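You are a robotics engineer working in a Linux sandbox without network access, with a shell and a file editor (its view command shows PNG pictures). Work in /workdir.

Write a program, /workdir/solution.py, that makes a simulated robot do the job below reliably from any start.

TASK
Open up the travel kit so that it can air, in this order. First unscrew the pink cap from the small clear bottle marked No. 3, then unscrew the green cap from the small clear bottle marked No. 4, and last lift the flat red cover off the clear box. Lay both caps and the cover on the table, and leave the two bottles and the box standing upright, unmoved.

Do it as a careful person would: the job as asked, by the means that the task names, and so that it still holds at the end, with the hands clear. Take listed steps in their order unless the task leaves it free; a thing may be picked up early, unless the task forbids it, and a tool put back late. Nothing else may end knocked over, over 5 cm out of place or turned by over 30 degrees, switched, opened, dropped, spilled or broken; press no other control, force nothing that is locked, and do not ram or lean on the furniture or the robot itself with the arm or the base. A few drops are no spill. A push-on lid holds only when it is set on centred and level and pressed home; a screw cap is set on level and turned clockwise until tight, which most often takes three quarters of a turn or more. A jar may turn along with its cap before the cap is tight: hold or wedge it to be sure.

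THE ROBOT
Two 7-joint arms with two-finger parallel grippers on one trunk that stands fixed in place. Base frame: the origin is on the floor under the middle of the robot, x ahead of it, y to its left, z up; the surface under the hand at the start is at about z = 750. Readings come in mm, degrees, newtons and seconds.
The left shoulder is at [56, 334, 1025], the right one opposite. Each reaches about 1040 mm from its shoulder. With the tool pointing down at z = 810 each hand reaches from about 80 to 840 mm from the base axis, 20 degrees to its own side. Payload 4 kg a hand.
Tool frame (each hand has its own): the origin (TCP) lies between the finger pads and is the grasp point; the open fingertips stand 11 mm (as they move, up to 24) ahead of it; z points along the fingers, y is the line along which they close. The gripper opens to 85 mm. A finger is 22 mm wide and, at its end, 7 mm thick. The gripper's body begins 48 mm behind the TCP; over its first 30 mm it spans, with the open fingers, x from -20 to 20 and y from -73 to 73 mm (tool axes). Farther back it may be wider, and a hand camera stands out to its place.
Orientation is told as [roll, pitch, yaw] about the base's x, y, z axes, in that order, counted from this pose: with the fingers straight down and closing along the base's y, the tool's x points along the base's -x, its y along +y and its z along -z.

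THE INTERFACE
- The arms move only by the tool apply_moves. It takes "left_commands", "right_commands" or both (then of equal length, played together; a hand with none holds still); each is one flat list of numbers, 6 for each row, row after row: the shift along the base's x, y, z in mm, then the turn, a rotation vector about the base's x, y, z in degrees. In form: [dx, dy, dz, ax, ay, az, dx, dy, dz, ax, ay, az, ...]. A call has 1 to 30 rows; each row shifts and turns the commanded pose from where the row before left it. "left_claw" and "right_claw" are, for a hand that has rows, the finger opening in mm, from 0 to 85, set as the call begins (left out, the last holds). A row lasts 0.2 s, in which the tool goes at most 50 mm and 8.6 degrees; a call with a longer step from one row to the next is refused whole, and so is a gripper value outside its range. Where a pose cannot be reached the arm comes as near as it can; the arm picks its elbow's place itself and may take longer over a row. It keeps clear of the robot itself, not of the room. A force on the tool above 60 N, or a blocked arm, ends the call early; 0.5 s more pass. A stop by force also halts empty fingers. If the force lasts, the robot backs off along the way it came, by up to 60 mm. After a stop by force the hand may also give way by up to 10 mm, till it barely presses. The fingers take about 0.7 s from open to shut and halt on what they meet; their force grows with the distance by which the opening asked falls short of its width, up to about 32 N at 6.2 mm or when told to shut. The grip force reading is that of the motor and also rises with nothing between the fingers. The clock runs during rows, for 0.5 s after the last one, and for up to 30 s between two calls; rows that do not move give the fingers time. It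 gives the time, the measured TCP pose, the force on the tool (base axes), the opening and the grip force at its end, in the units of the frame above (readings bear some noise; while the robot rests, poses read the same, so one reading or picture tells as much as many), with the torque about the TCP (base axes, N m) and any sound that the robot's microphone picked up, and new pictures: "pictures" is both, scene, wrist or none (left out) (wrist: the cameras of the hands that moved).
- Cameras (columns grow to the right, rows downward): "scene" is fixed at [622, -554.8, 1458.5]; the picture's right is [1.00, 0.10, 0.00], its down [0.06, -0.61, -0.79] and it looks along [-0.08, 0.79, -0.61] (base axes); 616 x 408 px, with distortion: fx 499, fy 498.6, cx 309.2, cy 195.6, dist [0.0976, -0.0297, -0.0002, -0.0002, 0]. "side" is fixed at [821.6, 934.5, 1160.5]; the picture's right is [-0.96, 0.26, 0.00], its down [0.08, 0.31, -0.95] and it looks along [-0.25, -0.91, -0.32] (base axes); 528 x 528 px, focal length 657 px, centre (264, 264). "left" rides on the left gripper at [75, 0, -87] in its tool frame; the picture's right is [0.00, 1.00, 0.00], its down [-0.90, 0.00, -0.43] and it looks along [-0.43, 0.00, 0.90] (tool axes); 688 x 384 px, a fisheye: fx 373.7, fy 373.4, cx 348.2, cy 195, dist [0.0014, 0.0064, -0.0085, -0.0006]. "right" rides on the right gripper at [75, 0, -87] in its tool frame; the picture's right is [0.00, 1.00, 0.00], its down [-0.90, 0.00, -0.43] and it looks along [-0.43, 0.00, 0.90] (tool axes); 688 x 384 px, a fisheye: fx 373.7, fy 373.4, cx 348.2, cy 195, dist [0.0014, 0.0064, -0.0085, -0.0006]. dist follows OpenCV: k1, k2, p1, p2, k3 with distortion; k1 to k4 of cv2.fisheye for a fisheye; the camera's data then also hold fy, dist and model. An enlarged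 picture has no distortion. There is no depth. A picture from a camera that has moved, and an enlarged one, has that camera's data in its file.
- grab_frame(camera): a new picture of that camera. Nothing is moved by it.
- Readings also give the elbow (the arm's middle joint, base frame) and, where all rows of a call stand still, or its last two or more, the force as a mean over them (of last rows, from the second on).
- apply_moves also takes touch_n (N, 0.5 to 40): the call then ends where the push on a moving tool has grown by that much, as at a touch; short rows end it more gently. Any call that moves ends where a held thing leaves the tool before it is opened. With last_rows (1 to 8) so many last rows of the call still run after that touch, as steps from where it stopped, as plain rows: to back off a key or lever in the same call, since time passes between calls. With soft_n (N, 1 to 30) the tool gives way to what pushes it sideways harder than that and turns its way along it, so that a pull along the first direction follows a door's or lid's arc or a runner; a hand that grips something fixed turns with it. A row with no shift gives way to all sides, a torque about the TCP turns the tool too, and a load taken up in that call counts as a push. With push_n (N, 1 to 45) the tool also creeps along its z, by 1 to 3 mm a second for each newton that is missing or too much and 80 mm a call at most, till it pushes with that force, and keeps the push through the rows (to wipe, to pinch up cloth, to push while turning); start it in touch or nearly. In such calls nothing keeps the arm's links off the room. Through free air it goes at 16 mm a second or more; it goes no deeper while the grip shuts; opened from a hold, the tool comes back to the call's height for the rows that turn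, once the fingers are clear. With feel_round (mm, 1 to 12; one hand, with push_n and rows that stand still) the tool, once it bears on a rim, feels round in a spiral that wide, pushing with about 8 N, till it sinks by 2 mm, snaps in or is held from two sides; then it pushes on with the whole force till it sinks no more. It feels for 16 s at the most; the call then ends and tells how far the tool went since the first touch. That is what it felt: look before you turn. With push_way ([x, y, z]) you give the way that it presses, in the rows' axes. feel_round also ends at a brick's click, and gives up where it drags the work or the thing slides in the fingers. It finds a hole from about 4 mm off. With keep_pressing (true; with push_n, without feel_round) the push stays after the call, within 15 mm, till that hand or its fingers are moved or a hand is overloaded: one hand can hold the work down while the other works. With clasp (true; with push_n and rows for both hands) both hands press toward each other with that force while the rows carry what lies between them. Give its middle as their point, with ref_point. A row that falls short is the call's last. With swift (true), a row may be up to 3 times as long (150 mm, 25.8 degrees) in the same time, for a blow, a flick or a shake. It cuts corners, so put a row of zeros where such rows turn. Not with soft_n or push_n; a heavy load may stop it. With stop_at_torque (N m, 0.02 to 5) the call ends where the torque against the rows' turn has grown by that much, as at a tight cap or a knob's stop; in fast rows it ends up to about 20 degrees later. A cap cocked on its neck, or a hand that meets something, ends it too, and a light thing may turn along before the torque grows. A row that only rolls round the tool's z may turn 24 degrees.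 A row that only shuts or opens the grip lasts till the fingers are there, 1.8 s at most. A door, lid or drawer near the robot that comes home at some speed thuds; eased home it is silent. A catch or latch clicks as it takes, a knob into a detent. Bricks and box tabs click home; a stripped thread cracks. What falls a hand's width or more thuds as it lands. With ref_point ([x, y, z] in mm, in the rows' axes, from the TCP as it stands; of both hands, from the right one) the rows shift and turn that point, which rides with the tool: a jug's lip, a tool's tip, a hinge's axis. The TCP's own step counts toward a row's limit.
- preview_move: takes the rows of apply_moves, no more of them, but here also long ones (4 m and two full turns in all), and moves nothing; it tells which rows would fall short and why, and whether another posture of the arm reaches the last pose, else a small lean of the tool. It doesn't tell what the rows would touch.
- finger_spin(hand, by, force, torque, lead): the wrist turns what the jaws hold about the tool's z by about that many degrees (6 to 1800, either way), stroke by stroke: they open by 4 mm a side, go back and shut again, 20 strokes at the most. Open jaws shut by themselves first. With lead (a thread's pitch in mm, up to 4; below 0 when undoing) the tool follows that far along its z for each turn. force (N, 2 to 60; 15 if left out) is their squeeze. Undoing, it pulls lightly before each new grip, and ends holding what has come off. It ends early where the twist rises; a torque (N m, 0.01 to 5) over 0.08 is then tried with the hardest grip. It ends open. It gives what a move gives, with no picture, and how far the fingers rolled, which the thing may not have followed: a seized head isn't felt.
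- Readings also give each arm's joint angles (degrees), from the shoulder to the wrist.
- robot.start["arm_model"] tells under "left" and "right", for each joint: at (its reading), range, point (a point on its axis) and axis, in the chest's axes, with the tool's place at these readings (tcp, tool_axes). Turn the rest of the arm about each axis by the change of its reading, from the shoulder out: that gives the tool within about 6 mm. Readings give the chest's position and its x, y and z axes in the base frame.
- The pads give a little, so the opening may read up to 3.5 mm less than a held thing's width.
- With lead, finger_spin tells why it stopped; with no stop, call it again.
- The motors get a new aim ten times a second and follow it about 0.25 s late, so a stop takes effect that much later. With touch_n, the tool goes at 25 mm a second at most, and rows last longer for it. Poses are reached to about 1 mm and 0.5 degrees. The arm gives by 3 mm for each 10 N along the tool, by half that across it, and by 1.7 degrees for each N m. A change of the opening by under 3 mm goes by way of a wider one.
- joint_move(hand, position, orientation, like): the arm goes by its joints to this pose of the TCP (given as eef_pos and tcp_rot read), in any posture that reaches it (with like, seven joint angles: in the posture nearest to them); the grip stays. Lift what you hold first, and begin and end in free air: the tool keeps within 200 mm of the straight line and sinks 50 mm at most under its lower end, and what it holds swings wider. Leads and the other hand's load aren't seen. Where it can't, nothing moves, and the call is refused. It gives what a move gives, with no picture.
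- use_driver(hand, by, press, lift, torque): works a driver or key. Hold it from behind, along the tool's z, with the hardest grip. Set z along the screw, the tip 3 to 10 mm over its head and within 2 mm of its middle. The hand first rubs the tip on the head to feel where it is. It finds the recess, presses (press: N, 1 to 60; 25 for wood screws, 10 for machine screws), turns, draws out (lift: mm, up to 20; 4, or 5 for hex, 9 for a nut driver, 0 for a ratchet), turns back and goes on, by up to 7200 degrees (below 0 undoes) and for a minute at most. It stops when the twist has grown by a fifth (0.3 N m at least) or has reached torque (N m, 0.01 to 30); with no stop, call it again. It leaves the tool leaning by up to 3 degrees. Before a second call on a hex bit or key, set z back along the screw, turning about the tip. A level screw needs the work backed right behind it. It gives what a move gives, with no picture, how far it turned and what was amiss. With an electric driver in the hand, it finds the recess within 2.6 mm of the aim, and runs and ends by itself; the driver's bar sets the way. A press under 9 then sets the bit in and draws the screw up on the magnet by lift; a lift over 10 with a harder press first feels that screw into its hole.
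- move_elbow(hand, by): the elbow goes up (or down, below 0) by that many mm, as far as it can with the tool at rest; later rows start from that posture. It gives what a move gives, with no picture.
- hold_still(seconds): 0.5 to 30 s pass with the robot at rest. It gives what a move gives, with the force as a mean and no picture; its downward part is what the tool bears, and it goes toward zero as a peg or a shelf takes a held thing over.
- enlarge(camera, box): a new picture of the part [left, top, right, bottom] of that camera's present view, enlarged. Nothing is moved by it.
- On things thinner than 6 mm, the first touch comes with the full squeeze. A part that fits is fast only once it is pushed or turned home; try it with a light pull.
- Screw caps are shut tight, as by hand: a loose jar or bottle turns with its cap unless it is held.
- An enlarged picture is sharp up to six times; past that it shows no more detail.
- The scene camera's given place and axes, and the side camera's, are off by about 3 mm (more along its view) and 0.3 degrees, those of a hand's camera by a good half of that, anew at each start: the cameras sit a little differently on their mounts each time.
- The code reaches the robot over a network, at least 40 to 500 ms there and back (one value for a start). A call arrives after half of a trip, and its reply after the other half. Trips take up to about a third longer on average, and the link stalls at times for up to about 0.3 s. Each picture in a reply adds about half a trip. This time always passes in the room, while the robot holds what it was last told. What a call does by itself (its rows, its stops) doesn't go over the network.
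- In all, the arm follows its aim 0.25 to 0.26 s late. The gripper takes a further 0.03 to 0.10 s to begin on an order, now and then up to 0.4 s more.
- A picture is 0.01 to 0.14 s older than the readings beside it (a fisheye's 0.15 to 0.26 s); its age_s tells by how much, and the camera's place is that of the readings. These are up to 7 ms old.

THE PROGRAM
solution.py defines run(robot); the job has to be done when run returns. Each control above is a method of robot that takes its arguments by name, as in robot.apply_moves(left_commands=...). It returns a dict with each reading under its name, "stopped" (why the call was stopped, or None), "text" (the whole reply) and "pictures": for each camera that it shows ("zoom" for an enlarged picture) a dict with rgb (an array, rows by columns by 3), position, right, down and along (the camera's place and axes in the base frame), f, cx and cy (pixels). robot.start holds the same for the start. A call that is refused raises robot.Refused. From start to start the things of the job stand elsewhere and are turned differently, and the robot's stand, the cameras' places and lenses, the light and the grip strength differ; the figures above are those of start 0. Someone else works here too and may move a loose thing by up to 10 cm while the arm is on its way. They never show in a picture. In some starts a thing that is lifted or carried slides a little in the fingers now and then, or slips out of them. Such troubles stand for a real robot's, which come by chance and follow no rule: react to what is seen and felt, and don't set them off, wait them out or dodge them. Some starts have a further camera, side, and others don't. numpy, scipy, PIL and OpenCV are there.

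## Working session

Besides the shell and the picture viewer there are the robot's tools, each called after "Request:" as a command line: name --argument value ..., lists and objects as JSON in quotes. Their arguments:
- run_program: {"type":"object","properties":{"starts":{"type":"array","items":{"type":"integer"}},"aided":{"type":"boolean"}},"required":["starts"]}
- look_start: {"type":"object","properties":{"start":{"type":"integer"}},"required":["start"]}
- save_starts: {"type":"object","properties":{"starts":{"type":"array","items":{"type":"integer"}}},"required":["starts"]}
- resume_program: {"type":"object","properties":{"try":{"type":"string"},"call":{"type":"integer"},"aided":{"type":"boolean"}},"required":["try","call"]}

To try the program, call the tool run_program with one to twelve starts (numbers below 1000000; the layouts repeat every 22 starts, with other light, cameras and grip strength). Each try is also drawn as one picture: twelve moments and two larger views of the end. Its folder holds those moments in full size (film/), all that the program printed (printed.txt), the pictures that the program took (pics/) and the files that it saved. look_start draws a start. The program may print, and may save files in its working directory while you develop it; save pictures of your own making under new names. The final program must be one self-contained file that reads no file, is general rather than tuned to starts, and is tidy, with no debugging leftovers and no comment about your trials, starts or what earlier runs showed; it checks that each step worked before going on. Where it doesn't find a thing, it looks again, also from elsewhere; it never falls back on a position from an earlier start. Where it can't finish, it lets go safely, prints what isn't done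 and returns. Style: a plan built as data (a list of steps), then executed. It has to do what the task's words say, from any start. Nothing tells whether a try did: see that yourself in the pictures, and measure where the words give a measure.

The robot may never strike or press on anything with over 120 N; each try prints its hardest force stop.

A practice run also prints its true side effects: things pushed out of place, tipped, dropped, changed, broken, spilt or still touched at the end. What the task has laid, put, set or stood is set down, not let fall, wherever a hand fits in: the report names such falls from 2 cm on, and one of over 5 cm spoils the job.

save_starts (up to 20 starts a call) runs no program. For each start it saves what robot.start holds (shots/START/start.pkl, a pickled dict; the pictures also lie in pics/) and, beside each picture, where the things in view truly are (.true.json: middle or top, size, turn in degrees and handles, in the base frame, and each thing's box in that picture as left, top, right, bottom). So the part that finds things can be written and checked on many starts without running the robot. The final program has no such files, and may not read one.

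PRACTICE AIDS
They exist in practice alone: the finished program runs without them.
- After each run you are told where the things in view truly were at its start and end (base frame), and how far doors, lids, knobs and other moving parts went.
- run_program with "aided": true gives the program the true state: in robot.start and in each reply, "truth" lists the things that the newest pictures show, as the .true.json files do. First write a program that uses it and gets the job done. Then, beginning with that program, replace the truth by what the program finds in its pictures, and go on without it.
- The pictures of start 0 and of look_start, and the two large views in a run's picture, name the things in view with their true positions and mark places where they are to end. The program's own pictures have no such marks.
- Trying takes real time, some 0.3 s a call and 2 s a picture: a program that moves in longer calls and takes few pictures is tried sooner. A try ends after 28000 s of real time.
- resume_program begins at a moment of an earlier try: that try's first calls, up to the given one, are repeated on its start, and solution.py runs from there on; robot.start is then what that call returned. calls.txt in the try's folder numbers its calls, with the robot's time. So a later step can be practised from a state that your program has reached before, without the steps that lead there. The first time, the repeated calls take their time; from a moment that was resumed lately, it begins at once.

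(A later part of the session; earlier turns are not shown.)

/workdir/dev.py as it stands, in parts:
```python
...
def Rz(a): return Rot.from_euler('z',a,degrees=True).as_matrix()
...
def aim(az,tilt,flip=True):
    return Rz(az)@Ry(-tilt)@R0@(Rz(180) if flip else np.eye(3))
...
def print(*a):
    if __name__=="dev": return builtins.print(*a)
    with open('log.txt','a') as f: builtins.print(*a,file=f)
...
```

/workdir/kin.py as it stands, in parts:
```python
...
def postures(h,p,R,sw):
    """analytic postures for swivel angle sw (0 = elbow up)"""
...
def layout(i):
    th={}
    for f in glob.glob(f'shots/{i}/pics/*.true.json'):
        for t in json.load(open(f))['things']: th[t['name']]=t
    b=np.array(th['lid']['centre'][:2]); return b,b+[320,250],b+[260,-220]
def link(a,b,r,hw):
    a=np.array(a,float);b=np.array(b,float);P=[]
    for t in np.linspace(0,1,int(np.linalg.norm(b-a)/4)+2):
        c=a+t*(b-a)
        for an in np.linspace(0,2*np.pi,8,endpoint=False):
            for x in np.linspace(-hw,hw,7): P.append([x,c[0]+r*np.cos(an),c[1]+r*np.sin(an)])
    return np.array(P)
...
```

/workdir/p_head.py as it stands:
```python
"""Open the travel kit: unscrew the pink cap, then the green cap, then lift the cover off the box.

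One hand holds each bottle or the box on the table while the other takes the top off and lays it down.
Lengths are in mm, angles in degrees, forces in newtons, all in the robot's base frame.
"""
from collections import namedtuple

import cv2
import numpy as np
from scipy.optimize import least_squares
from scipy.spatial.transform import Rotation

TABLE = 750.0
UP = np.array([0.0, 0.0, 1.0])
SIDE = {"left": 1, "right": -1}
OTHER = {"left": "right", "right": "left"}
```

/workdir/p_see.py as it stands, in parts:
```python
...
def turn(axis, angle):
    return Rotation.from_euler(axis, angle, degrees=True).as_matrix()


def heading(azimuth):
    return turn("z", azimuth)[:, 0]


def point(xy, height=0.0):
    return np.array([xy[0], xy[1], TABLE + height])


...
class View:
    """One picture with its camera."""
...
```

```bash
cd /workdir; cat e6.py; echo ------; cat e7.py; echo ------; cat kin.py; echo -----; cat t6.py; echo ----; cat mk.sh last.sh mont.py
```

```text
def run(robot):
    b=Bot2(robot); xy=[790,151]
    ha=-72
    H=lambda back,z=782: at(xy+[z],ha,70,back)
    T=lambda az,back=14,z=827: at(xy+[z],az+ha,60,back)
    b.mv('left',[([560,330,1000],aim(ha,0))])
    b.mv('left',[H(90,900),H(90)],claw=70)
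    b.mv('left',[H(11)],step=15)
    b.claw('left',0)
    b.mv('right',[([520,-200,1000],aim(30,0))])
    b.mv('right',[T(95,100,900),T(95,100)],claw=38)
    b.mv('right',[T(95,50)],step=15)
    b.mv('right',[T(95)],step=8,pictures='scene')
    for a in (85,80,75,70,65,60):
        r=b.mv('right',[T(a)],turn=3,wait=2,tag=f'open{a}',touch_n=4); b.show('   ',['left'])
        if r['stopped']: break
    b.mv('right',[T(a) for a in (85,95,105,115)])
    for a in (120,125,130,135,140,145):
        r=b.mv('right',[T(a)],turn=3,wait=2,tag=f'open{a}',touch_n=4); b.show('   ',['left'])
        if r['stopped']: break
    b.mv('right',[T(a) for a in (120,112,104,96,88,80)])
    for k in range(22):
        b.claw('right',0,n=2)
        b.mv('right',[T(a,z=827+(a-80)/40*0.5) for a in (87,94,100,107,114,120)],tag=f'turn{k}',wait=1); tr(b,xy)
        r=b.mv('right',[T(120,z=831)],step=2,wait=3,tag='pull'); tr(b,xy)
        if r['right_contact_force'][2]>-2.5:
            r=b.mv('right',[T(120,z=860)],step=2,touch_n=4,tag='lift',pictures='both'); tr(b,xy)
            if not r['stopped']: break
        b.mv('right',[T(120)])
        b.claw('right',38,n=2)
        b.mv('right',[T(a) for a in (114,107,100,94,87,80)])
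    b.zoom('scene',xy+[830],90)
    b.mv('right',[T(120,90,z=830)],step=15)
    b.mv('right',[T(120,90,z=740)],step=15); tr(b,xy)
    b.mv('right',[T(120,90,z=720)],step=1,touch_n=3); tr(b,xy)
    b.claw('right',45)
    b.mv('right',[T(120,150,z=780)],step=15)
    b.claw('left',70)
    b.mv('left',[H(90)],step=15,pictures='both')
    b.near(xy)
------
def run(robot):
    b=Bot2(robot); xy=[470,-99]; X,Y=xy
    R=aim(0,60)
    H=lambda back,dz=0: (np.array([X-50,Y,766+dz])-(13+back)*R[:,2],R)
    b.mv('right',[([520,-330,1020],aim(100,0))])
    b.mv('left',[([480,150,1020],aim(-60,0)),([480,120,1020],aim(0,0))])
    b.mv('left',[H(90,100),H(90)],pictures='wrist')
    b.mv('left',[H(45)],step=15,pictures='wrist')
    b.mv('left',[H(0)],step=8,touch_n=3,pictures='wrist'); tr(b,xy)
    b.claw('left',0,pictures='both'); tr(b,xy)
    b.mv('right',[([520,-330,1020],aim(50,0)),([X-35,Y-43,930],aim(0,0))],claw=30)
    b.mv('right',[([X-35,Y-43,846],None)],step=15,pictures='both')
    b.mv('right',[([X-35,Y-43,830],None)],step=1,touch_n=2)
    p=b.cmd['right'][0]
    b.mv('right',[(p+[0,0,1],None)])
    b.claw('right',0); tr(b,xy)
    b.zoom('scene',[X-40,Y,830],130)
    for k in range(1,14):
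        b.mv('right',[(p+[0,0,1+k*1.5],None)],wait=3,tag='pull'); b.show('  ',['left']); tr(b,xy)
    b.zoom('scene',[X-40,Y,830],130)
    b.mv('right',[(p+[0,0,30],None)],step=5); tr(b,xy)
    b.mv('right',[(p+[40,-130,30],None)],step=20,pictures='both'); tr(b,xy,200)
    b.mv('right',[(p+[40,-130,-40],None)],step=20); tr(b,xy,200)
    b.mv('right',[(p+[40,-130,-60],None)],step=1,touch_n=2); tr(b,xy,200)
    b.claw('right',30); tr(b,xy,200)
    b.mv('right',[(p+[40,-130,80],None)],step=20)
    b.claw('left',85)
    b.mv('left',[H(90)],step=15,pictures='both'); tr(b,xy,200)
------
import numpy as np, pickle, json, glob
from dev import *
from scipy.spatial import cKDTree
s=pickle.load(open('shots/0/start.pkl','rb'))
ARM={h:Arm(s['arm_model'][h],np.array(s['chest position'])) for h in('left','right')}
SG={'left':(-1,1,1,1),'right':(1,-1,-1,-1)}
SH={'left':np.array([60,330,1024.7]),'right':np.array([60,-330,1024.7])}
LU,LF,LH=420.8,314.4,309.5
def postures(h,p,R,sw):
    """analytic postures for swivel angle sw (0 = elbow up)"""
    S=SH[h]; W=p-LH*R[:,2]; d=W-S; L=np.linalg.norm(d)
    if L>LU+LF-1: return []
    u=d/L; a=(LU**2-LF**2+L*L)/(2*L); r=np.sqrt(max(LU**2-a*a,0))
    up=np.array([0,0,1.])-u[2]*u; up/=np.linalg.norm(up); sd=np.cross(up,u)
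    E=S+a*u+r*(np.cos(np.radians(sw))*up+np.sin(np.radians(sw))*sd)
    e=(E-S)/LU; f=(W-E)/LF
    a1=np.degrees(np.arctan2(e[1],e[0])); q2=np.degrees(np.arccos(e[2]))
    M=Rz(a1)@Ry(q2); g=M.T@f
    a3=np.degrees(np.arctan2(g[1],g[0])); q4=np.degrees(np.arccos(g[2]))
    M=M@Rz(a3)@Ry(q4); g=M.T@R[:,2]; out=[]
    for sg in(1,-1):
        a5=np.degrees(np.arctan2(sg*g[1],sg*g[0])); q6=sg*np.degrees(np.arccos(np.clip(g[2],-1,1)))
        N=(M@Rz(a5)@Ry(q6)).T@R@Rz(180); a7=np.degrees(np.arctan2(N[1,0],N[0,0]))
        k=SG[h]; out.append((np.array([k[0]*a1,q2,k[1]*a3,q4,k[2]*a5,q6,k[3]*a7]),E,W))
    return out
def box(x,y,z,st=7):
    ax=[np.linspace(a,b,max(2,int((b-a)/st)+1)) for a,b in(x,y,z)]
    G=np.stack(np.meshgrid(*ax,indexing='ij'),-1); m=np.ones(G.shape[:3],bool); m[1:-1,1:-1,1:-1]=False
    return G[m]
def cyl(r,z0,z1):
    a=np.linspace(0,2*np.pi,32,endpoint=False); return np.array([[r*np.cos(t),r*np.sin(t),z] for z in np.arange(z0,z1+1,8) for t in a])
def handpts(w):
    tip=11+13*np.sqrt(max(0,1-(w/85)**2)); P=[]
    for sg in(1,-1):
        P.append(box((-11,11),(w/2,w/2+7),(tip-38,tip),4)*[1,sg,1])
        P.append(box((-14,14),(w/2+2,w/2+22),(tip-50,tip-36),5)*[1,sg,1])
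        P.append(box((-20,20),(w/2-3,w/2+25),(tip-62,tip-44),5)*[1,sg,1])
    yb=58+15*w/85
    P+= [box((-20,20),(-yb,yb),(-85,-44)),cyl(38,-140,-82),cyl(46,-350,-140),box((-58,-35),(-20,20),(-118,-78)),box((55,90),(-22,22),(-118,-75)),box((40,88),(-48,48),(-165,-130))]
    return np.concatenate(P)
def layout(i):
    th={}
    for f in glob.glob(f'shots/{i}/pics/*.true.json'):
        for t in json.load(open(f))['things']: th[t['name']]=t
    b=np.array(th['lid']['centre'][:2]); return b,b+[320,250],b+[260,-220]
def link(a,b,r,hw):
    a=np.array(a,float);b=np.array(b,float);P=[]
    for t in np.linspace(0,1,int(np.linalg.norm(b-a)/4)+2):
        c=a+t*(b-a)
        for an in np.linspace(0,2*np.pi,8,endpoint=False):
            for x in np.linspace(-hw,hw,7): P.append([x,c[0]+r*np.cos(an),c[1]+r*np.sin(an)])
    return np.array(P)
def handpts(w):
    dy=(85.4-w)/2; dz=np.sqrt(57.5**2-(37-dy)**2)-44; tip=11+dz
    an=np.arctan2(37,44)-np.arctan2(37-dy,44+dz)
    cp=np.array([30.6,-83.5])+np.array([31.5*np.cos(an)+4.1*np.sin(an),31.5*np.sin(an)-4.1*np.cos(an)])
    fj=(50.2-dy,-33.5+dz); fo=(68.2-dy,-40+dz)
    F=np.concatenate([box((-11,11),(w/2,w/2+7.5),(tip-38,tip),3),link((13.2,-77.5),fj,6,19.5),link(fj,fo,6,13.5),link((w/2+8,tip-32),fo,4,13.5),link(cp,fo,6,19.5),link((30.6,-83.5),cp,7,13)])
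    cam=box((-12,12),(-20,20),(-11,11),4)@Ry(-25.5).T+[70,0,-93]
    P=[F,F*[1,-1,1],box((-18,18),(-38,38),(-90,-66)),cyl(36,-140,-90),cyl(44,-350,-140),box((-58,-35),(-18,18),(-118,-78),5),cam,box((35,62),(-8,8),(-120,-98),5),box((40,85),(-46,46),(-160,-130),6)]
    return np.concatenate(P)
-----
import pickle,time,sys
from kin import layout
exec(open('p_head.py').read()+open('p_see.py').read())
E={}
for i in range(40):
    s=pickle.load(open(f'shots/{i}/start.pkl','rb')); b,pk,gr=layout(i)
    V={n:View(c) for n,c in s['pictures'].items()}; t=time.time(); line=f'{i} {s["left_tcp_rot"]==[0,0,0]} '
    for k,p,h in(('pink',pk,73.5),('green',gr,73.5),('cover',b,59.5)):
        r=best_find(list(V.values()),k,h)
        line+=f' {k} '+('NONE' if r is None else f'{(r.xy-p).round(0)} {r.yaw:.0f} {r.score:.2f}')
        for n,v in V.items():
            for f in v.find(LOOKS[k],h):
                if np.linalg.norm(f.xy-p)<25: E.setdefault((k,n),[]).append([*(f.xy-p),f.yaw,f.score])
                elif f.score>0.45: line+=f' [false {n} {(f.xy-p).round()} {f.score:.2f}]'
    print(line,round(time.time()-t,1))
for k in sorted(E): a=np.array(E[k]); print(k,len(a),np.median(a,0).round(2),a.std(0).round(2),a[:,3].min().round(2))
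----
#!/bin/bash
cat dev.py $1 > solution.py
#!/bin/bash
D=$(ls -d /workdir/runs/* | tail -1); echo $D; cut -c1-${1:-170} $(find $D -name log.txt)
import sys
from PIL import Image, ImageDraw
out=sys.argv[1]; cols=int(sys.argv[2]); fs=sys.argv[3:]
ims=[Image.open(f).convert('RGB') for f in fs]
w=max(i.width for i in ims); h=max(i.height for i in ims)
M=Image.new('RGB',(w*cols,h*((len(ims)+cols-1)//cols)))
for j,(i,f) in enumerate(zip(ims,fs)):
    ImageDraw.Draw(i).text((3,3),f.split('/')[-1],fill=(0,255,255))
    M.paste(i,(w*(j%cols),h*(j//cols)))
if M.width>2000: M=M.resize((2000,M.height*2000//M.width),Image.LANCZOS)
M.save(out)
```

View /workdir/start0/pics/000_scene.png

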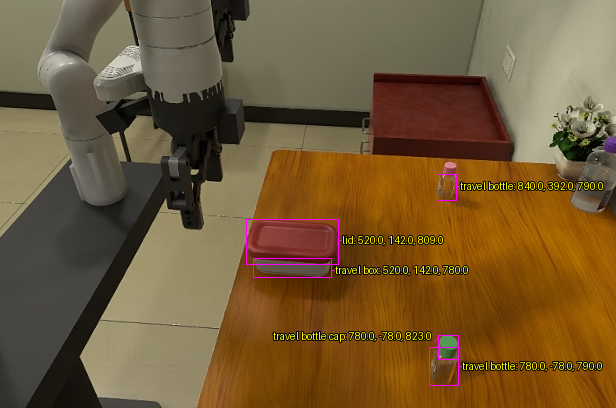

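```bash
cd /workdir; ls runs/*; ls runs/009*/* | head -60; cat shots/0/pics/000_scene.true.json | head -c 3000; echo; python3 -c "
from kin import *
for i in range(22):
    s=pickle.load(open(f'shots/{i}/start.pkl','rb')); print(i,layout(i)[0],s['left_eef_pos'],s['left_tcp_rot'],s['right_eef_pos'],s['right_tcp_rot'],list(s['pictures']),s['chest position'])
"
```

```text
runs/003_start0:
calls.txt
film
film.png
pics
printed.txt
solution.py

runs/004_start0:
calls.txt
film
film.png
pics
printed.txt
solution.py

runs/005_start0:
calls.txt
film
film.png
pics
printed.txt
solution.py

runs/006_start1:
calls.txt
film
film.png
pics
printed.txt
solution.py

runs/007_start1:
calls.txt
film
film.png
log.txt
pics
printed.txt
solution.py

runs/008_start1:
calls.txt
film
film.png
log.txt
pics
printed.txt
solution.py

runs/009_start1:
calls.txt
film
film.png
log.txt
pics
printed.txt
solution.py
runs/009_start1/calls.txt
runs/009_start1/film.png
runs/009_start1/log.txt
runs/009_start1/printed.txt
runs/009_start1/solution.py

runs/009_start1/film:
00_0s.png
01_8s.png
02_14s.png
03_20s.png
04_25s.png
05_32s.png
06_44s.png
07_50s.png
08_55s.png
09_61s.png
10_65s.png
11_65s.png

runs/009_start1/pics:
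000_left.json
000_left.png
000_right.json
000_right.png
000_scene.json
000_scene.png
000_side.json
000_side.png
004_left.json
004_left.png
006_left.json
006_left.png
007_left.json
007_left.png
008_left.json
008_left.png
008_scene.json
008_scene.png
010_right.json
010_right.png
010_scene.json
010_scene.png
015_zoom.json
015_zoom.png
032_zoom.json
032_zoom.png
034_right.json
034_right.png
034_scene.json
034_scene.png
041_left.json
041_left.png
041_scene.json
041_scene.png
{"time_s": 0.0, "things": [{"name": "travel bottle", "centre": [840.0, 392.0, 790.0], "size": [34.0, 34.0, 80.0], "yaw": -90.0, "tilt": 0, "foot_top_z": [750.0, 829.0], "box": [437, 174, 456, 200]}, {"name": "travel bottle", "centre": [780.0, -78.0, 790.0], "size": [34.0, 34.0, 80.0], "yaw": -90.0, "tilt": 0, "foot_top_z": [750.0, 829.0], "box": [429, 347, 458, 385]}, {"name": "travel box", "centre": [520.0, 142.0, 780.0], "size": [162.0, 90.0, 61.0], "yaw": 0.0, "tilt": 0, "foot_top_z": [750.0, 811.0], "box": [253, 258, 331, 277]}, {"name": "lid", "centre": [520.0, 142.0, 809.0], "size": [170.0, 98.0, 17.0], "yaw": 0.0, "tilt": 0, "foot_top_z": [801.0, 818.0], "box": [246, 219, 338, 264]}, {"name": "travel bottle cap", "centre": [780.0, -78.0, 823.0], "size": [26.0, 26.0, 22.0], "yaw": -90.0, "tilt": 0, "foot_top_z": [812.0, 835.0], "box": [438, 335, 458, 359]}]}
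0 [520. 142.] [389.9, 243.6, 1107.7] [0.0, 0.0, 0.0] [449.5, -97.2, 1096.4] [0.0, 0.0, 0.0] ['scene', 'right', 'left', 'side'] [-0.0, 0.1, 1024.7]
1 [470. -99.] [532.4, 108.2, 1023.4] [0.0, 0.0, 0.0] [475.0, -264.3, 1061.5] [0.0, -0.1, 0.0] ['scene', 'right', 'left', 'side'] [-0.1, -0.1, 1024.9]
2 [470. -91.] [442.2, 611.6, 1070.4] [0.0, 0.0, 0.0] [468.1, -276.3, 1053.9] [0.0, 0.0, -0.1] ['scene', 'right', 'left', 'side'] [-0.1, -0.0, 1024.9]
3 [470.  -8.] [311.5, 571.3, 1058.3] [0.0, 0.0, 0.0] [478.9, -257.3, 1083.3] [0.0, -0.1, -0.1] ['scene', 'right', 'left', 'side'] [-0.2, 0.1, 1024.7]
4 [470. 105.] [500.7, 341.3, 1017.2] [0.0, 0.0, 0.0] [447.6, -104.2, 1086.9] [0.0, 0.0, 0.0] ['scene', 'right', 'left', 'side'] [0.1, 0.1, 1024.8]
5 [470.  13.] [391.2, 667.4, 1006.7] [0.0, 0.0, 0.0] [516.9, -168.0, 1021.4] [0.0, 0.0, 0.0] ['scene', 'right', 'left', 'side'] [0.3, -0.1, 1024.9]
6 [470. 113.] [336.8, 711.9, 1040.2] [0.0, 0.0, 0.0] [453.3, -77.2, 1040.7] [0.0, 0.0, 0.0] ['scene', 'right', 'left', 'side'] [0.1, -0.1, 1024.8]
7 [493. -50.] [421.6, 635.2, 1016.4] [0.0, 0.0, 0.0] [503.8, -204.1, 1033.4] [0.0, -0.1, 0.0] ['scene', 'right', 'left', 'side'] [-0.1, -0.0, 1024.7]
8 [487.  50.] [455.8, 296.6, 1038.1] [0.0, -0.1, 0.0] [424.6, -176.1, 1098.3] [0.1, -0.1, 0.0] ['scene', 'right', 'left', 'side'] [0.1, 0.1, 1024.7]
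9 [520. -22.] [417.7, 192.2, 1096.2] [0.0, -0.1, 0.0] [504.1, -203.5, 1026.6] [0.0, 0.0, 0.0] ['scene', 'right', 'left', 'side'] [0.1, 0.1, 1024.8]
10 [520. -93.] [440.7, 613.7, 1055.4] [0.0, 0.0, 0.0] [476.7, -261.2, 1086.0] [0.0, -0.1, -0.1] ['scene', 'right', 'left', 'side'] [-0.1, -0.0, 1024.8]
11 [470. -54.] [495.9, 222.5, 1016.3] [0.0, 0.0, 0.0] [493.2, -228.6, 1041.7] [0.0, 0.0, 0.0] ['scene', 'right', 'left', 'side'] [-0.2, 0.1, 1024.9]
12 [570.  19.] [418.4, 190.3, 1077.8] [0.0, 0.0, 0.0] [496.3, -221.5, 1026.0] [0.0, -0.1, -0.1] ['scene', 'right', 'left', 'side'] [-0.1, 0.1, 1024.9]
13 [520.  58.] [520.1, 350.3, 1042.8] [0.0, -0.1, -0.1] [445.9, -112.0, 1081.9] [0.0, 0.0, 0.0] ['scene', 'right', 'left', 'side'] [0.1, 0.0, 1024.9]
14 [520.  10.] [394.2, 665.4, 1041.4] [0.0, 0.0, 0.0] [520.4, -155.6, 1039.3] [0.2, 0.0, 0.1] ['scene', 'right', 'left', 'side'] [0.0, -0.1, 1024.8]
15 [520.  84.] [392.5, 239.6, 1113.0] [0.0, 0.0, 0.0] [445.1, -115.4, 1068.4] [0.0, 0.0, 0.0] ['scene', 'right', 'left', 'side'] [-0.0, -0.1, 1024.9]
16 [570. -37.] [500.7, 211.5, 1010.1] [0.0, 0.0, 0.0] [400.2, -226.2, 1101.7] [0.0, -0.1, 0.0] ['scene', 'right', 'left', 'side'] [0.0, 0.1, 1024.8]
17 [ 520. -129.] [438.0, 139.9, 1061.8] [0.0, 0.0, 0.0] [432.1, -330.0, 1096.6] [0.0, -0.1, -0.1] ['scene', 'right', 'left', 'side'] [0.0, -0.1, 1024.8]
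18 [ 520. -129.] [453.3, 594.7, 1097.2] [0.0, 0.0, 0.0] [481.1, -252.8, 1053.8] [0.0, 0.0, -0.1] ['scene', 'right', 'left', 'side'] [0.1, -0.0, 1024.7]
19 [520. -71.] [429.5, 163.9, 1067.7] [0.0, 0.0, 0.0] [419.6, -188.1, 1071.9] [0.1, -0.1, 0.0] ['scene', 'right', 'left', 'side'] [0.2, -0.1, 1024.8]
20 [478. -50.] [325.7, 554.9, 1091.1] [0.0, 0.0, 0.0] [467.3, -277.8, 1072.6] [0.0, 0.0, -0.1] ['scene', 'right', 'left', 'side'] [0.0, 0.1, 1024.7]
21 [520. -90.] [338.3, 540.6, 1080.5] [0.0, 0.0, 0.0] [490.1, -234.8, 1049.7] [0.0, 0.0, 0.0] ['scene', 'right', 'left', 'side'] [-0.0, 0.0, 1024.7]
```

```bash
cd /workdir; python3 -c "
from kin import *
s=pickle.load(open('shots/0/start.pkl','rb'))
print(s['arm_model']['left']['range'],s['arm_model']['right']['range'])
print(s['arm_model']['left']['point'])
print([ (i,'side' in pickle.load(open(f'shots/{i}/start.pkl','rb'))['pictures']) for i in range(22,40)])
for i in (0,1,17):
    th={}
    for f in glob.glob(f'shots/{i}/pics/*.true.json'):
        for t in json.load(open(f))['things']: th[t['name']+str(t.get('centre'))]=t
    b,p,g=layout(i)
    for t in th.values(): print(i,t['name'],np.array(t['centre'])-[*g,0] if 'centre' in t else t,t.get('size'))
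for i in range(0,40,5): print(pickle.load(open(f'shots/{i}/start.pkl','rb'))['pictures']['scene']['position'])
"; sed -e "s/for n,c in s\['pictures'\].items()}/for n,c in s['pictures'].items() if n!='side'}/" t6.py > t6b.py; python3 t6b.py | cut -c1-200
```

```text
[[-175.0, 175.0], [-126.0, 126.0], [-175.0, 175.0], [2.0, 145.0], [-175.0, 175.0], [-117.0, 117.0], [-175.0, 175.0]] [[-175.0, 175.0], [-126.0, 126.0], [-175.0, 175.0], [2.0, 145.0], [-175.0, 175.0], [-117.0, 117.0], [-175.0, 175.0]]
[[60.0, 330.0, -128.4], [56.2, 333.8, 0.0], [135.1, 421.2, 174.5], [213.8, 501.2, 352.5], [329.2, 329.7, 380.2], [390.0, 243.9, 392.5], [389.9, 243.8, 225.0]]
[(22, True), (23, True), (24, True), (25, True), (26, True), (27, True), (28, True), (29, True), (30, True), (31, True), (32, True), (33, True), (34, True), (35, True), (36, True), (37, True), (38, True), (39, True)]
0 travel bottle [ 60. 470. 790.] [34.0, 34.0, 80.0]
0 travel bottle [  0.   0. 790.] [34.0, 34.0, 80.0]
0 travel box [-260.  220.  780.] [162.0, 90.0, 61.0]
0 lid [-260.  220.  809.] [170.0, 98.0, 17.0]
0 travel bottle cap [  0.   0. 823.] [26.0, 26.0, 22.0]
1 travel bottle [ 60. 470. 790.] [34.0, 34.0, 80.0]
1 travel bottle [  0.   0. 790.] [34.0, 34.0, 80.0]
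1 travel box [-260.  220.  780.] [162.0, 90.0, 61.0]
1 lid [-260.  220.  809.] [170.0, 98.0, 17.0]
1 travel bottle cap [ 60. 470. 823.] [26.0, 26.0, 22.0]
1 travel bottle cap [  0.   0. 823.] [26.0, 26.0, 22.0]
17 travel bottle [ 60. 470. 790.] [34.0, 34.0, 80.0]
17 travel bottle [  0.   0. 790.] [34.0, 34.0, 80.0]
17 travel box [-260.  220.  780.] [162.0, 90.0, 61.0]
17 lid [-260.  220.  809.] [170.0, 98.0, 17.0]
17 travel bottle cap [  0.   0. 823.] [26.0, 26.0, 22.0]
[ 622.  -554.8 1458.5]
[ 993.9 -109.4 1725.5]
[ 931.3 -337.5 1738.2]
[1004.2  626.3 1455.3]
[ 713.8 -662.6 1427.7]
[ 674.3 -627.5 1427.6]
[1032.5  566.  1424.6]
[1000.5  401.6 1606.9]
0 True  pink [ 1. -5.] 0 0.72 [false scene [ 74. 223.] 0.47] [false scene [-32. 216.] 0.48] green [ 1. -4.] 0 0.82 cover [ 2. -1.] 1 0.98 [false right [205. 393.] 0.88] 0.7
1 True  pink [-1.  1.] 0 0.94 [false left [-352. -235.] 0.62] green [-1. -1.] 0 0.90 cover [-0.  2.] -0 0.98 [false left [126. 590.] 0.77] 0.6
2 True  pink [6. 4.] 0 0.86 [false right [-364. -264.] 0.63] green [-2.  1.] 0 0.82 cover [2. 0.] 0 0.97 0.5
3 True  pink [-1.  4.] 0 0.87 [false right [-255. -257.] 0.50] [false right [-366. -255.] 0.56] green [-3. -0.] 0 0.81 cover [-3.  3.] -0 0.97 0.7
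4 True  pink [-2.  2.] 0 0.77 [false scene [-85. 160.] 0.51] [false right [-255. -255.] 0.47] [false right [-372. -249.] 0.71] [false left [-371. -238.] 0.74] green [-0.  1.] 0 0.81 cover [0. 2.] 0 0.
5 True  pink [6. 7.] 0 0.83 green [-1. -1.] 0 0.79 cover [4. 7.] 0 0.96 [false scene [427. 567.] 0.76] 0.9
6 True  pink [0. 1.] 0 0.73 [false scene [100. 355.] 0.51] [false left [-205.  646.] 0.46] green [ 3. -0.] 0 0.86 cover [2. 3.] 0 0.98 0.6
7 True  pink [1. 3.] 0 0.84 green [ 0. -0.] 0 0.84 cover [2. 4.] 1 0.97 0.7
8 False  pink [14. 11.] 0 0.79 [false scene [-352. -251.] 0.70] [false scene [ 94. 204.] 0.50] [false scene [-11. 212.] 0.52] green [-3. -2.] 0 0.84 cover [-1.  2.] -0 0.95 0.6
9 False  pink [ 2. -3.] 0 0.85 [false right [-367. -262.] 0.64] green [ 4. -4.] 0 0.87 cover [1. 1.] 0 0.97 0.8
10 True  pink [-1.  6.] 0 0.72 [false left [-163.  880.] 0.48] [false left [-223.  758.] 0.53] green [-3.  2.] 0 0.81 cover [-3.  7.] 0 0.95 0.8
11 True  pink [4. 0.] 0 0.71 [false right [-363. -258.] 0.56] green [-1.  2.] 0 0.84 cover [1. 2.] 0 0.97 0.6
12 True  pink [ 1. -3.] 0 0.83 green [ 1. -5.] 0 0.65 cover [-1. -1.] -0 0.80 0.4
13 False  pink [3. 3.] 0 0.91 green [0. 3.] 0 0.68 cover [1. 3.] 0 0.97 [false right [177. 427.] 0.84] 0.6
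14 True  pink [-373. -254.] 0 0.66 [false scene [132. 404.] 0.48] [false right [-373. -254.] 0.66] green [-1. -0.] 0 0.81 cover [-0.  0.] 0 0.98 0.7
15 True  pink [ 4. -0.] 0 0.82 green [3. 1.] 0 0.84 cover [2. 3.] 0 0.97 0.6
16 True  pink [3. 4.] 0 0.82 green [1. 1.] 0 0.72 cover [-0.  1.] -0 0.95 [false right [167. 530.] 0.77] 0.6
17 True  pink [-8.  1.] 0 0.84 green [3. 0.] 0 0.78 cover [2. 2.] 0 0.97 0.4
18 True  pink [ 3. -1.] 0 0.69 green [4. 0.] 0 0.70 cover [-1.  1.] -0 0.96 0.3
19 True  pink [ 1. 10.] 0 0.74 [false left [-216.  492.] 0.47] green [-1. -0.] 0 0.80 cover [0. 0.] 0 0.97 0.5
20 True  pink [ 2. -1.] 0 0.77 [false scene [-337. -284.] 0.47] green [2. 1.] 0 0.73 cover [-2.  0.] 0 0.98 0.5
21 True  pink [-372. -248.] 0 0.69 [false right [-372. -248.] 0.69] green [-7.  3.] 0 0.72 cover [1. 3.] 0 0.98 0.7
22 True  pink [-2. -2.] 0 0.87 [false right [-370. -265.] 0.68] [false left [-135.  457.] 0.46] green [-0. -2.] 0 0.79 cover [ 0. -1.] 0 0.97 [false right [195. 391.] 0.93] 1.0
23 True  pink [1. 8.] 0 0.84 [false scene [ 208. -733.] 0.57] green [-2. -2.] 0 0.82 cover [-1. -2.] 0 0.97 0.7
24 True  pink [ 0. -3.] 0 0.92 [false scene [-258. -247.] 0.64] [false scene [-28. 455.] 0.57] [false scene [-39. 473.] 0.45] green [-1.  2.] 0 0.83 cover [-1. -1.] 0 0.94 [false left [131. 599.] 0.70
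25 True  pink [ 2. -3.] 0 0.75 [false scene [-12. 401.] 0.50] green [ 2. -4.] 0 0.83 cover [-2.  1.] 0 0.97 [false right [193. 447.] 0.80] 0.8
26 False  pink [-2. -3.] 0 0.85 green [-3.  0.] 0 0.69 cover [-1.  2.] 0 0.98 0.6
27 True  pink [-2.  0.] 0 0.89 [false right [-365. -257.] 0.54] [false left [-161.  448.] 0.46] [false left [-365. -237.] 0.71] green [ 0. -1.] 0 0.84 cover [ 4. -1.] -0 0.97 1.0
28 True  pink [3. 0.] 0 0.92 [false right [-253. -264.] 0.52] [false left [-66. 488.] 0.53] [false left [-152.  412.] 0.51] [false left [-362. -242.] 0.57] green [ 0. -2.] 0 0.84 cover [ 2. -0.] -0 0.
29 True  pink [1. 5.] 0 0.81 [false scene [ 80. 368.] 0.50] green [-4.  1.] 0 0.83 cover [-1.  4.] -0 0.96 0.8
30 True  pink [-0. -1.] 0 0.85 [false left [-77. 521.] 0.77] [false left [-115.  493.] 0.49] green [ 2. -3.] 0 0.84 cover [ 1. -2.] 1 0.95 1.0
31 True  pink [ 4. -0.] 0 0.90 green [-2. -2.] 0 0.81 cover [-3.  0.] 0 0.92 0.4
32 True  pink [-1.  8.] 0 0.71 green [ 5. -1.] 0 0.82 cover [3. 5.] 1 0.96 0.4
33 True  pink [ 1. -0.] 0 0.83 [false right [-261. -258.] 0.57] [false left [-266. -203.] 0.51] green [-2. -1.] 0 0.85 cover [-1.  1.] 0 0.97 0.4
34 True  pink [1. 4.] 0 0.86 green [ 2. -1.] 0 0.87 cover [0. 3.] -0 0.98 0.5
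35 True  pink [-5. -2.] 0 0.85 [false right [-377. -252.] 0.61] green [-1. -2.] 0 0.83 cover [-1.  0.] 0 0.94 0.6
36 True  pink [ 8. -2.] 0 0.85 [false left [-267.  626.] 0.49] green [ 5. -4.] 0 0.57 cover [-1. -3.] 0 0.96 0.6
37 False  pink [  6. -13.] 0 0.74 [false right [-371. -251.] 0.57] green [2. 1.] 0 0.86 cover [ 1. -1.] -0 0.97 0.7
38 False  pink [-7.  5.] 0 0.82 green [-7. 10.] 0 0.69 cover [-0. -1.] 0 0.87 [false right [189. 547.] 0.89] 0.5
39 True  pink [2. 0.] 0 0.85 green [ 3. -2.] 0 0.79 cover [3. 0.] 1 0.96 0.5
('cover', 'left') 28 [-0.36 -0.5  -0.28  0.96] [2.26 2.82 0.17 0.25] 0.0
('cover', 'right') 40 [-0.28  1.14  0.22  0.97] [1.85 1.53 0.18 0.04] 0.74
('cover', 'scene') 40 [1.49 1.04 0.22 0.96] [4.98 4.28 0.42 0.01] 0.93
('green', 'left') 18 [ 0.79 -0.71  0.    0.73] [3.25 4.   0.   0.07] 0.57
('green', 'right') 39 [-0.71 -0.42  0.    0.82] [2.31 1.56 0.   0.13] 0.0
('green', 'scene') 40 [1.39 0.59 0.   0.71] [4.3  4.89 0.   0.05] 0.63
('pink', 'left') 18 [0.19 0.18 0.   0.85] [2.67 4.4  0.   0.39] 0.0
('pink', 'right') 15 [-1.27  0.89  0.    0.64] [3.03 2.67 0.   0.16] 0.36
('pink', 'scene') 40 [1.05 0.96 0.   0.82] [4.34 4.68 0.   0.06] 0.69
```

```bash
cd /workdir; cat runs/009_start1/printed.txt | tail -20; cut -c1-220 runs/009_start1/log.txt | head -40
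```

```text
mv t 2.9 r [520.2, -330.1, 1020.1] [-0.2, 0.2, -80.3] F [0.4, 0.3, 0.3] T [0.03, -0.03, 0.0] w 85.2 0.1 q [-26, 27, -41, 82, 18, 76, 84]
mv t 8.4 l [479.5, 119.7, 1019.4] [0.1, -0.2, -180.0] F [-0.1, 0.6, 0.8] T [-0.02, 0.0, -0.01] w 84.8 0.1 q [31, 23, 7, 82, -3, 75, -23]
mv t 13.6 l [328.4, -100.5, 817.1] [-0.1, 60.1, 179.8] F [0.1, 0.7, 0.6] T [-0.05, -0.01, -0.05] w 84.8 0.0 q [92, 53, 3, 109, 79, 58, -160]
mv t 15.3 l [368.5, -99.9, 795.8] [-0.1, 59.9, 179.8] F [0.2, 0.4, -0.2] T [0.0, -0.01, 0.0] w 84.8 0.0 q [88, 56, 6, 108, 84, 54, -162]
mv t 17.9 l [407.0, -99.2, 772.9] [-0.1, 59.9, 179.8] F [-0.8, 0.8, 0.9] T [-0.01, 0.0, -0.02] w 84.8 0.0 q [85, 60, 8, 107, 90, 51, -165]
    T [('el box', [470.0, -99.0, 780.0], 0.0, 0), ('lid', [470.0, -99.0, 809.0], 0.0, 0)]
claw t 19.6 l [407.0, -99.1, 773.0] [-0.1, 59.9, 179.8] F [0.2, 0.4, 0.4] T [0.0, 0.01, 0.06] w 77.1 28.6 q [84, 60, 8, 107, 90, 51, -165]
    T [('el box', [470.0, -99.0, 780.0], 0.0, 0), ('lid', [470.0, -99.0, 809.0], 0.0, 0)]
mv t 23.5 r [435.3, -141.7, 928.7] [0.0, 0.1, -179.9] F [0.1, -1.5, 0.3] T [0.0, -0.03, 0.0] w 30.0 0.1 q [11, 24, -21, 101, 10, 56, -36]
mv t 25.4 r [435.7, -140.7, 845.8] [-0.1, 0.1, -179.9] F [0.4, 0.3, 0.4] T [0.02, -0.02, 0.0] w 30.0 0.0 q [13, 31, -18, 107, 13, 42, -39]
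mv t 28.6 r [435.7, -141.9, 837.4] [-0.1, 0.2, -179.9] F [-0.6, 0.1, 0.1] T [-0.01, -0.01, 0.0] w 30.0 0.2 q [13, 32, -17, 108, 14, 41, -39]
    !! stopped in row 12 (right hand): the force on the tool changed by as much as was asked; the commanded pose now lies on the row's line, as far along as the tool got ["stopped in row 12 (right hand): the force on the
    off by 7.4 0.2
mv t 29.6 r [434.7, -141.2, 838.5] [-0.1, 0.2, -179.8] F [0.3, -0.5, -0.2] T [0.01, -0.02, -0.01] w 30.0 0.1 q [14, 32, -17, 108, 14, 41, -39]
claw t 31.6 r [434.9, -141.5, 838.5] [-0.1, 0.2, -179.9] F [1.1, -1.0, -0.4] T [-0.03, 0.0, 0.0] w 11.8 29.4 q [14, 32, -17, 108, 14, 41, -39]
    T [('el box', [470.0, -99.0, 780.0], 0.0, 0), ('lid', [470.0, -99.0, 809.0], 0.0, 0)]
pull t 33.4 r [434.9, -141.7, 838.9] [0.0, 0.2, -179.9] F [0.7, -0.6, -1.1] T [-0.08, 0.02, -0.03] w 11.8 28.8 q [14, 32, -17, 108, 14, 41, -39]
   t 33.4 l [406.9, -99.0, 773.3] [0.1, 59.9, 180.0] F [0.3, -0.3, 1.2] T [-0.02, 0.02, 0.0] w 77.1 28.6 q [85, 60, 8, 107, 90, 51, -165]
    T [('el box', [470.0, -99.0, 781.0], 0.0, 0), ('lid', [470.0, -99.0, 810.0], 0.0, 0)]
pull t 34.8 r [434.9, -141.8, 839.6] [0.1, 0.2, -179.9] F [0.3, -0.3, -3.1] T [-0.07, -0.09, -0.07] w 11.8 28.6 q [14, 32, -17, 108, 14, 41, -39]
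   t 34.8 l [407.1, -99.3, 774.2] [0.3, 60.0, -179.9] F [0.3, 0.8, 1.5] T [-0.08, 0.04, 0.04] w 77.1 28.5 q [85, 60, 8, 107, 90, 52, -165]
    T [('el box', [470.0, -99.0, 781.0], 0.0, 0), ('lid', [470.0, -99.0, 811.0], 0.0, 0)]
pull t 36.3 r [435.0, -142.1, 842.2] [-0.1, 0.2, -179.9] F [-1.0, -0.2, -0.6] T [0.01, -0.01, -0.03] w 11.8 28.8 q [13, 31, -17, 108, 14, 41, -39]
    !! None ['heard: pop']
   t 36.3 l [407.0, -98.9, 773.0] [-0.1, 59.8, 179.7] F [-0.4, 1.4, 0.9] T [0.01, 0.05, 0.07] w 77.1 28.2 q [84, 60, 8, 107, 90, 51, -165]
    !! None ['heard: pop']
    T [('el box', [470.0, -99.0, 780.0], 0.0, 0), ('lid', [470.0, -99.0, 813.0], 0.0, 0)]
pull t 37.8 r [435.1, -142.0, 843.3] [-0.1, 0.2, -179.9] F [-0.3, -0.3, 0.0] T [-0.01, 0.03, 0.02] w 11.8 28.9 q [13, 31, -17, 108, 13, 42, -39]
   t 37.8 l [407.1, -98.9, 773.0] [-0.1, 59.8, 179.8] F [-0.3, 0.3, 0.4] T [0.02, 0.07, 0.0] w 77.1 28.9 q [84, 60, 8, 107, 90, 51, -165]
    T [('el box', [470.0, -99.0, 780.0], 0.0, 0), ('lid', [470.0, -99.0, 814.0], 0.0, 0)]
pull t 39.3 r [435.7, -142.1, 845.3] [-0.1, 0.2, -179.8] F [0.4, 0.1, -0.5] T [0.04, 0.02, 0.0] w 11.8 29.0 q [13, 31, -18, 107, 13, 42, -39]
   t 39.3 l [407.4, -99.1, 773.0] [-0.1, 59.9, 179.8] F [0.3, 0.0, -0.1] T [0.02, 0.05, -0.02] w 77.1 28.3 q [84, 60, 8, 107, 90, 51, -165]
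    T [('el box', [470.0, -99.0, 780.0], 0.0, 0), ('lid', [471.0, -99.0, 816.0], 0.0, 0)]
pull t 40.8 r [435.4, -142.1, 846.4] [-0.1, 0.2, -179.9] F [-0.3, 0.9, -0.2] T [0.01, 0.03, -0.01] w 11.8 29.0 q [13, 31, -18, 107, 13, 42, -39]
   t 40.8 l [407.3, -99.0, 773.0] [-0.1, 59.9, 179.8] F [0.7, -1.5, -0.7] T [-0.02, 0.0, 0.0] w 77.1 28.3 q [84, 60, 8, 107, 90, 51, -165]
    T [('el box', [470.0, -99.0, 780.0], 0.0, 0), ('lid', [471.0, -99.0, 817.0], 0.0, 0)]
pull t 42.3 r [435.2, -142.3, 847.4] [-0.1, 0.2, -179.8] F [-0.6, 1.2, -1.0] T [-0.02, 0.04, 0.01] w 11.8 28.9 q [13, 31, -18, 107, 13, 42, -39]
   t 42.3 l [407.3, -99.0, 773.0] [-0.1, 59.9, 179.7] F [0.9, -0.4, 0.9] T [-0.04, 0.04, 0.01] w 77.1 28.7 q [84, 60, 8, 107, 90, 51, -165]
    T [('el box', [470.0, -99.0, 780.0], 0.0, 0), ('lid', [470.0, -99.0, 818.0], 0.0, 0)]
pull t 43.7 r [435.5, -142.4, 850.4] [-0.1, 0.2, -179.9] F [-0.4, 0.8, 0.4] T [0.0, 0.02, 0.0] w 11.8 28.7 q [13, 30, -18, 107, 13, 43, -39]
```

```bash
cd /workdir; cat > t7.py <<'E'
from kin import *
lo=np.array([-175,-126,-175,2,-175,-117,-175]);hi=np.array([175,126,175,145,175,117,175])
for X in (440,470,570,670):
  for Y in (-230,-130,-50,0):
    for h in ('left','right'):
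      line=f'{X} {Y} {h[0]} '
      for yaw in (-20,0,20):
        R=aim(yaw,60); p=np.array([X,Y,766.])-50*Rz(yaw)[:,0]-13*R[:,2]
        P=postures(h,p,R,0)
        line+=' | '+(str(P[0][0].round().astype(int)) if P else 'far')
      print(line)
E
python3 t7.py
```

```text
440 -230 l  | [  81   61    0  103  109   53 -163] | [  85   67    0   79   76   63 -141] | [  84   80    0   44   58   84 -126]
440 -230 r  | [ 72  66   0 145 105  64 146] | [ 63  94   0 164 126 106 115] | [ -10  119    0  171 -116  151 -102]
440 -130 l  | [ 79  59   0 122 122  61 179] | [  84   61    0  101   86   60 -160] | [  83   68    0   75   62   73 -143]
440 -130 r  | [ 77  59   0 128  87  59 171] | [ 76  68   0 148 119  74 144] | [ 51  94   0 164 145 128 140]
440 -50 l  | [ 75  61   0 136 131  71 165] | [  82   59    0  117   95   60 -175] | [  82   63    0   94   67   67 -155]
440 -50 r  | [  80   59    0  114   76   61 -172] | [ 80  61   0 134 108  64 163] | [ 67  72   0 152 141  93 149]
440 0 l  | [ 72  65   0 144 136  80 157] | [ 81  59   0 126 102  61 174] | [  81   61    0  104   71   64 -164]
440 0 r  | [  81   61    0  104   71   64 -164] | [ 81  59   0 126 102  61 174] | [ 72  65   0 144 136  80 157]
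470 -230 l  | [  77   61    0  102  113   52 -162] | [  82   67    0   78   78   61 -140] | [  81   80    0   42   59   83 -124]
470 -230 r  | [ 65  64   0 143 109  66 150] | [ 51  87   0 161 135 109 130] | [  -7  100    0  165 -145  137 -139]
470 -130 l  | [  74   59    0  121  126   60 -180] | [  80   61    0  101   89   59 -159] | [  80   69    0   74   64   72 -141]
470 -130 r  | [ 72  59   0 127  91  60 173] | [ 68  67   0 146 124  76 149] | [ 41  86   0 160 159 122 157]
470 -50 l  | [ 69  61   0 134 136  70 168] | [  78   59    0  116   99   59 -174] | [  78   63    0   93   70   66 -154]
470 -50 r  | [  76   59    0  113   80   61 -171] | [ 74  60   0 133 113  65 165] | [ 59  70   0 150 147  92 156]
470 0 l  | [ 65  64   0 142 141  80 161] | [ 76  59   0 125 106  61 176] | [  77   61    0  103   74   63 -162]
470 0 r  | [  77   61    0  103   74   63 -162] | [ 76  59   0 125 106  61 176] | [ 65  64   0 142 141  80 161]
570 -230 l  | [  66   62    0   96  121   46 -158] | [  72   69    0   72   83   56 -135] | [  73   85    0   31   61   80 -114]
570 -230 r  | [ 47  60   0 133 120  66 166] | [ 29  68   0 148 155  92 164] | [  -4   69    0  149 -160   95 -166]
570 -130 l  | [  60   59    0  114  137   55 -174] | [  69   63    0   95   97   54 -154] | [  71   71    0   67   69   68 -134]
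570 -130 r  | [  57   59    0  119  102   60 -178] | [ 48  62   0 137 138  73 166] | [ 24  66   0 146 177  92 178]
570 -50 l  | [ 53  59   0 126 148  64 177] | [  65   60    0  110  109   56 -169] | [  68   65    0   86   76   63 -147]
570 -50 r  | [  63   60    0  106   89   59 -164] | [ 57  59   0 126 125  63 175] | [ 40  62   0 139 163  80 173]
570 0 l  | [ 47  60   0 133 155  71 174] | [  61   59    0  118  117   59 -177] | [  66   62    0   97   82   61 -156]
570 0 r  | [  66   62    0   97   82   61 -156] | [  61   59    0  118  117   59 -177] | [ 47  60   0 133 155  71 174]
670 -230 l  | [  56   65    0   85  125   39 -152] | [  63   73    0   62   84   51 -125] | far
670 -230 r  | [  35   59    0  120  124   59 -179] | [ 20  60   0 132 162  72 176] | [  -2   60    0  132 -160   71 -175]
670 -130 l  | [  49   61    0  102  144   46 -169] | [  59   65    0   85  101   49 -146] | [  62   75    0   55   70   66 -124]
670 -130 r  | [  46   60    0  107  106   56 -166] | [ 35  59   0 124 145  62 178] | [  16   60    0  130 -176   69 -179]
670 -50 l  | [  42   59    0  113  156   53 -177] | [  54   62    0   99  115   50 -160] | [  59   68    0   75   79   60 -138]
670 -50 r  | [  53   63    0   95   93   56 -154] | [  45   59    0  114  132   56 -175] | [ 29  59   0 124 171  63 179]
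670 0 l  | [  36   59    0  119  164   58 -179] | [  50   60    0  107  124   52 -168] | [  56   65    0   86   86   57 -146]
670 0 r  | [  56   65    0   86   86   57 -146] | [  50   60    0  107  124   52 -168] | [  36   59    0  119  164   58 -179]
```

```bash
cd /workdir; cat > p_move.py <<'E'


# ---------------------------------------------------------------- moving

class Trouble(Exception):
    """A step could not be done."""


class Pose(namedtuple("Pose", "x y height azimuth tilt back", defaults=(0.0, 0.0))):
    """A hand that points at a spot over the table from `back` mm away, with its camera on top.

    It leans by `tilt` from straight down toward `azimuth`; its fingers close on a level line.
    """

    def frame(self):
        axes = turn("z", self.azimuth) @ turn("y", -self.tilt) @ np.diag([1.0, -1.0, -1.0])
        return point(self, self.height) - self.back * axes[:, 2], axes

    def but(self, up=0.0, **fields):
        return self._replace(**{"height": self.height + up, **fields})

    def over(self, xy):
        return self._replace(x=xy[0], y=xy[1])

    @property
    def xy(self):
        return np.array(self[:2])

    @property
    def across(self):
        return heading(self.azimuth + 90)[:2]


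def between(start, end, legs):
    return [Pose(*pose) for pose in np.linspace(start, end, legs + 1)[1:]]


class Arm:
    """One arm: its commanded pose, its readings and its moves."""

    def __init__(self, link, name):
        self.link, self.name, self.side = link, name, SIDE[name]
        self.shoulder = np.array([SHOULDER[0], SHOULDER[1] * self.side, SHOULDER[2]])
        self.rest = Pose(470, 370 * self.side, 290, -25 * self.side, 25)
        self.pose = self.rest.but(azimuth=-180 * self.side, back=0)
        self.sync()

    def read(self, what):
        return self.link.reading[f"{self.name}_{what}"]

    @property
    def width(self):
        return self.read("width")

    @property
    def load(self):
        return -self.read("contact_force")[2]

    def sync(self):
        """Take the measured pose as the commanded one."""
        axes = Rotation.from_euler("xyz", self.read("tcp_rot"), degrees=True).as_matrix() @ np.diag([-1.0, 1.0, -1.0])
        self.sent = np.array(self.read("eef_pos")), axes
        azimuth = np.degrees(np.arctan2(axes[0, 1], -axes[1, 1]))
        tilt = np.degrees(np.arctan2(axes[2, 0], -axes[2, 2]))
        x, y, z = self.sent[0] + self.pose.back * axes[:, 2]
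        self.pose = Pose(x, y, z - TABLE, self.pose.azimuth + wrap(azimuth - self.pose.azimuth), tilt, self.pose.back)

    def reaches(self, *poses):
        wrists = [pose.but(back=pose.back + HAND_LENGTH).frame()[0] for pose in poses]
        return np.linalg.norm(wrists - self.shoulder, axis=1).max() < WRIST_REACH

    def bearing(self, xy):
        return direction(xy - self.shoulder[:2])

    def rows(self, poses, step):
        rows, last, (place, axes) = [], self.pose, self.sent
        for pose in poses:
            for via in between(last, pose, 1 + int(np.hypot(pose.azimuth - last.azimuth, pose.tilt - last.tilt) / 8)):
                next_place, next_axes = via.frame()
                row = np.r_[next_place - place, Rotation.from_matrix(next_axes @ axes.T).as_rotvec(degrees=True)]
                count = 1 + int(max(np.linalg.norm(row[:3]) / step, np.linalg.norm(row[3:]) / 8.4))
                rows += [row / count] * count
                place, axes = next_place, next_axes
            last = pose
        return rows

    def send(self, rows, **options):
        reply = self.link.call("apply_moves", **{f"{self.name}_commands": np.ravel(rows).tolist()}, **options)
        return not reply["stopped"]

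    def grip(self, opening):
        self.send([np.zeros(6)], **{f"{self.name}_claw": opening})
        return self.width

    def try_move(self, *poses, step=40, settle=0, **options):
        """Go through these poses, `step` mm a row. Tells whether the hand got there."""
        rows = self.rows(poses, step) + [np.zeros(6)] * settle
        whole = all(self.send(rows[i:i + 30], **options) for i in range(0, len(rows), 30))
        self.pose, self.sent = poses[-1], poses[-1].frame()
        if whole and np.linalg.norm(self.sent[0] - self.read("eef_pos")) < 7:
            return True
        self.sync()
        return False

    def move(self, *poses, **options):
        if not self.try_move(*poses, **options):
            raise Trouble(f"the {self.name} hand fell short: {self.link.reading['stopped'] or 'out of reach'}")

    def lower(self, depth, force=2.0):
        """Go down slowly, by `depth` at most. Tells whether the hand or its load met something."""
        return not self.try_move(self.pose.but(up=-depth), step=1.2, touch_n=force)

    def withdraw(self):
        """Back the open hand out along its fingers, rise and go to rest."""
        if self.pose.frame()[0][2] < TABLE + SAFE_HEIGHT:
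            out = self.pose.but(back=max(self.pose.back, STANDOFF))
            self.try_move(out, step=15)
            self.try_move(self.pose.but(up=max(0.0, TABLE + SAFE_HEIGHT - self.sent[0][2])))
        if self.pose != self.rest:
            self.try_move(self.rest)


class Link:
    """The robot with its latest readings."""

    def __init__(self, robot):
        self.robot, self.reading = robot, robot.start

    def call(self, control, **arguments):
        self.reading = getattr(self.robot, control)(**arguments)
        return self.reading

    def views(self, *cameras):
        """New pictures of these cameras, or of all."""
        return [View(self.robot.grab_frame(camera=camera)["pictures"][camera])
                for camera in cameras or self.robot.start["pictures"]]
E
cat > p_head.py <<'E'
"""Open the travel kit: unscrew the pink cap, then the green cap, then lift the cover off the box.

One hand holds each bottle or the box on the table while the other takes the top off and lays it down.
Lengths are in mm, angles in degrees, forces in newtons, all in the robot's base frame;
heights count from the table top.
"""
from collections import namedtuple
from itertools import product

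import cv2
import numpy as np
from scipy.optimize import least_squares
from scipy.spatial.transform import Rotation

TABLE = 750.0
UP = np.array([0.0, 0.0, 1.0])
SIDE = {"left": 1, "right": -1}
SHOULDER = (60.0, 330.0, 1025.0)
WRIST_REACH = 720.0
HAND_LENGTH = 309.5
STANDOFF = 95.0
SAFE_HEIGHT = 170.0

E
python3 - <<'E'
s=open('/workdir/p_see.py').read()
s=s.replace('''def point(xy''','''def direction(vector):
    return np.degrees(np.arctan2(vector[1], vector[0]))


def wrap(angle):
    return (angle + 180) % 360 - 180


def point(xy''')
open('/workdir/p_see.py','w').write(s)
E
```

```text
(no output)
```

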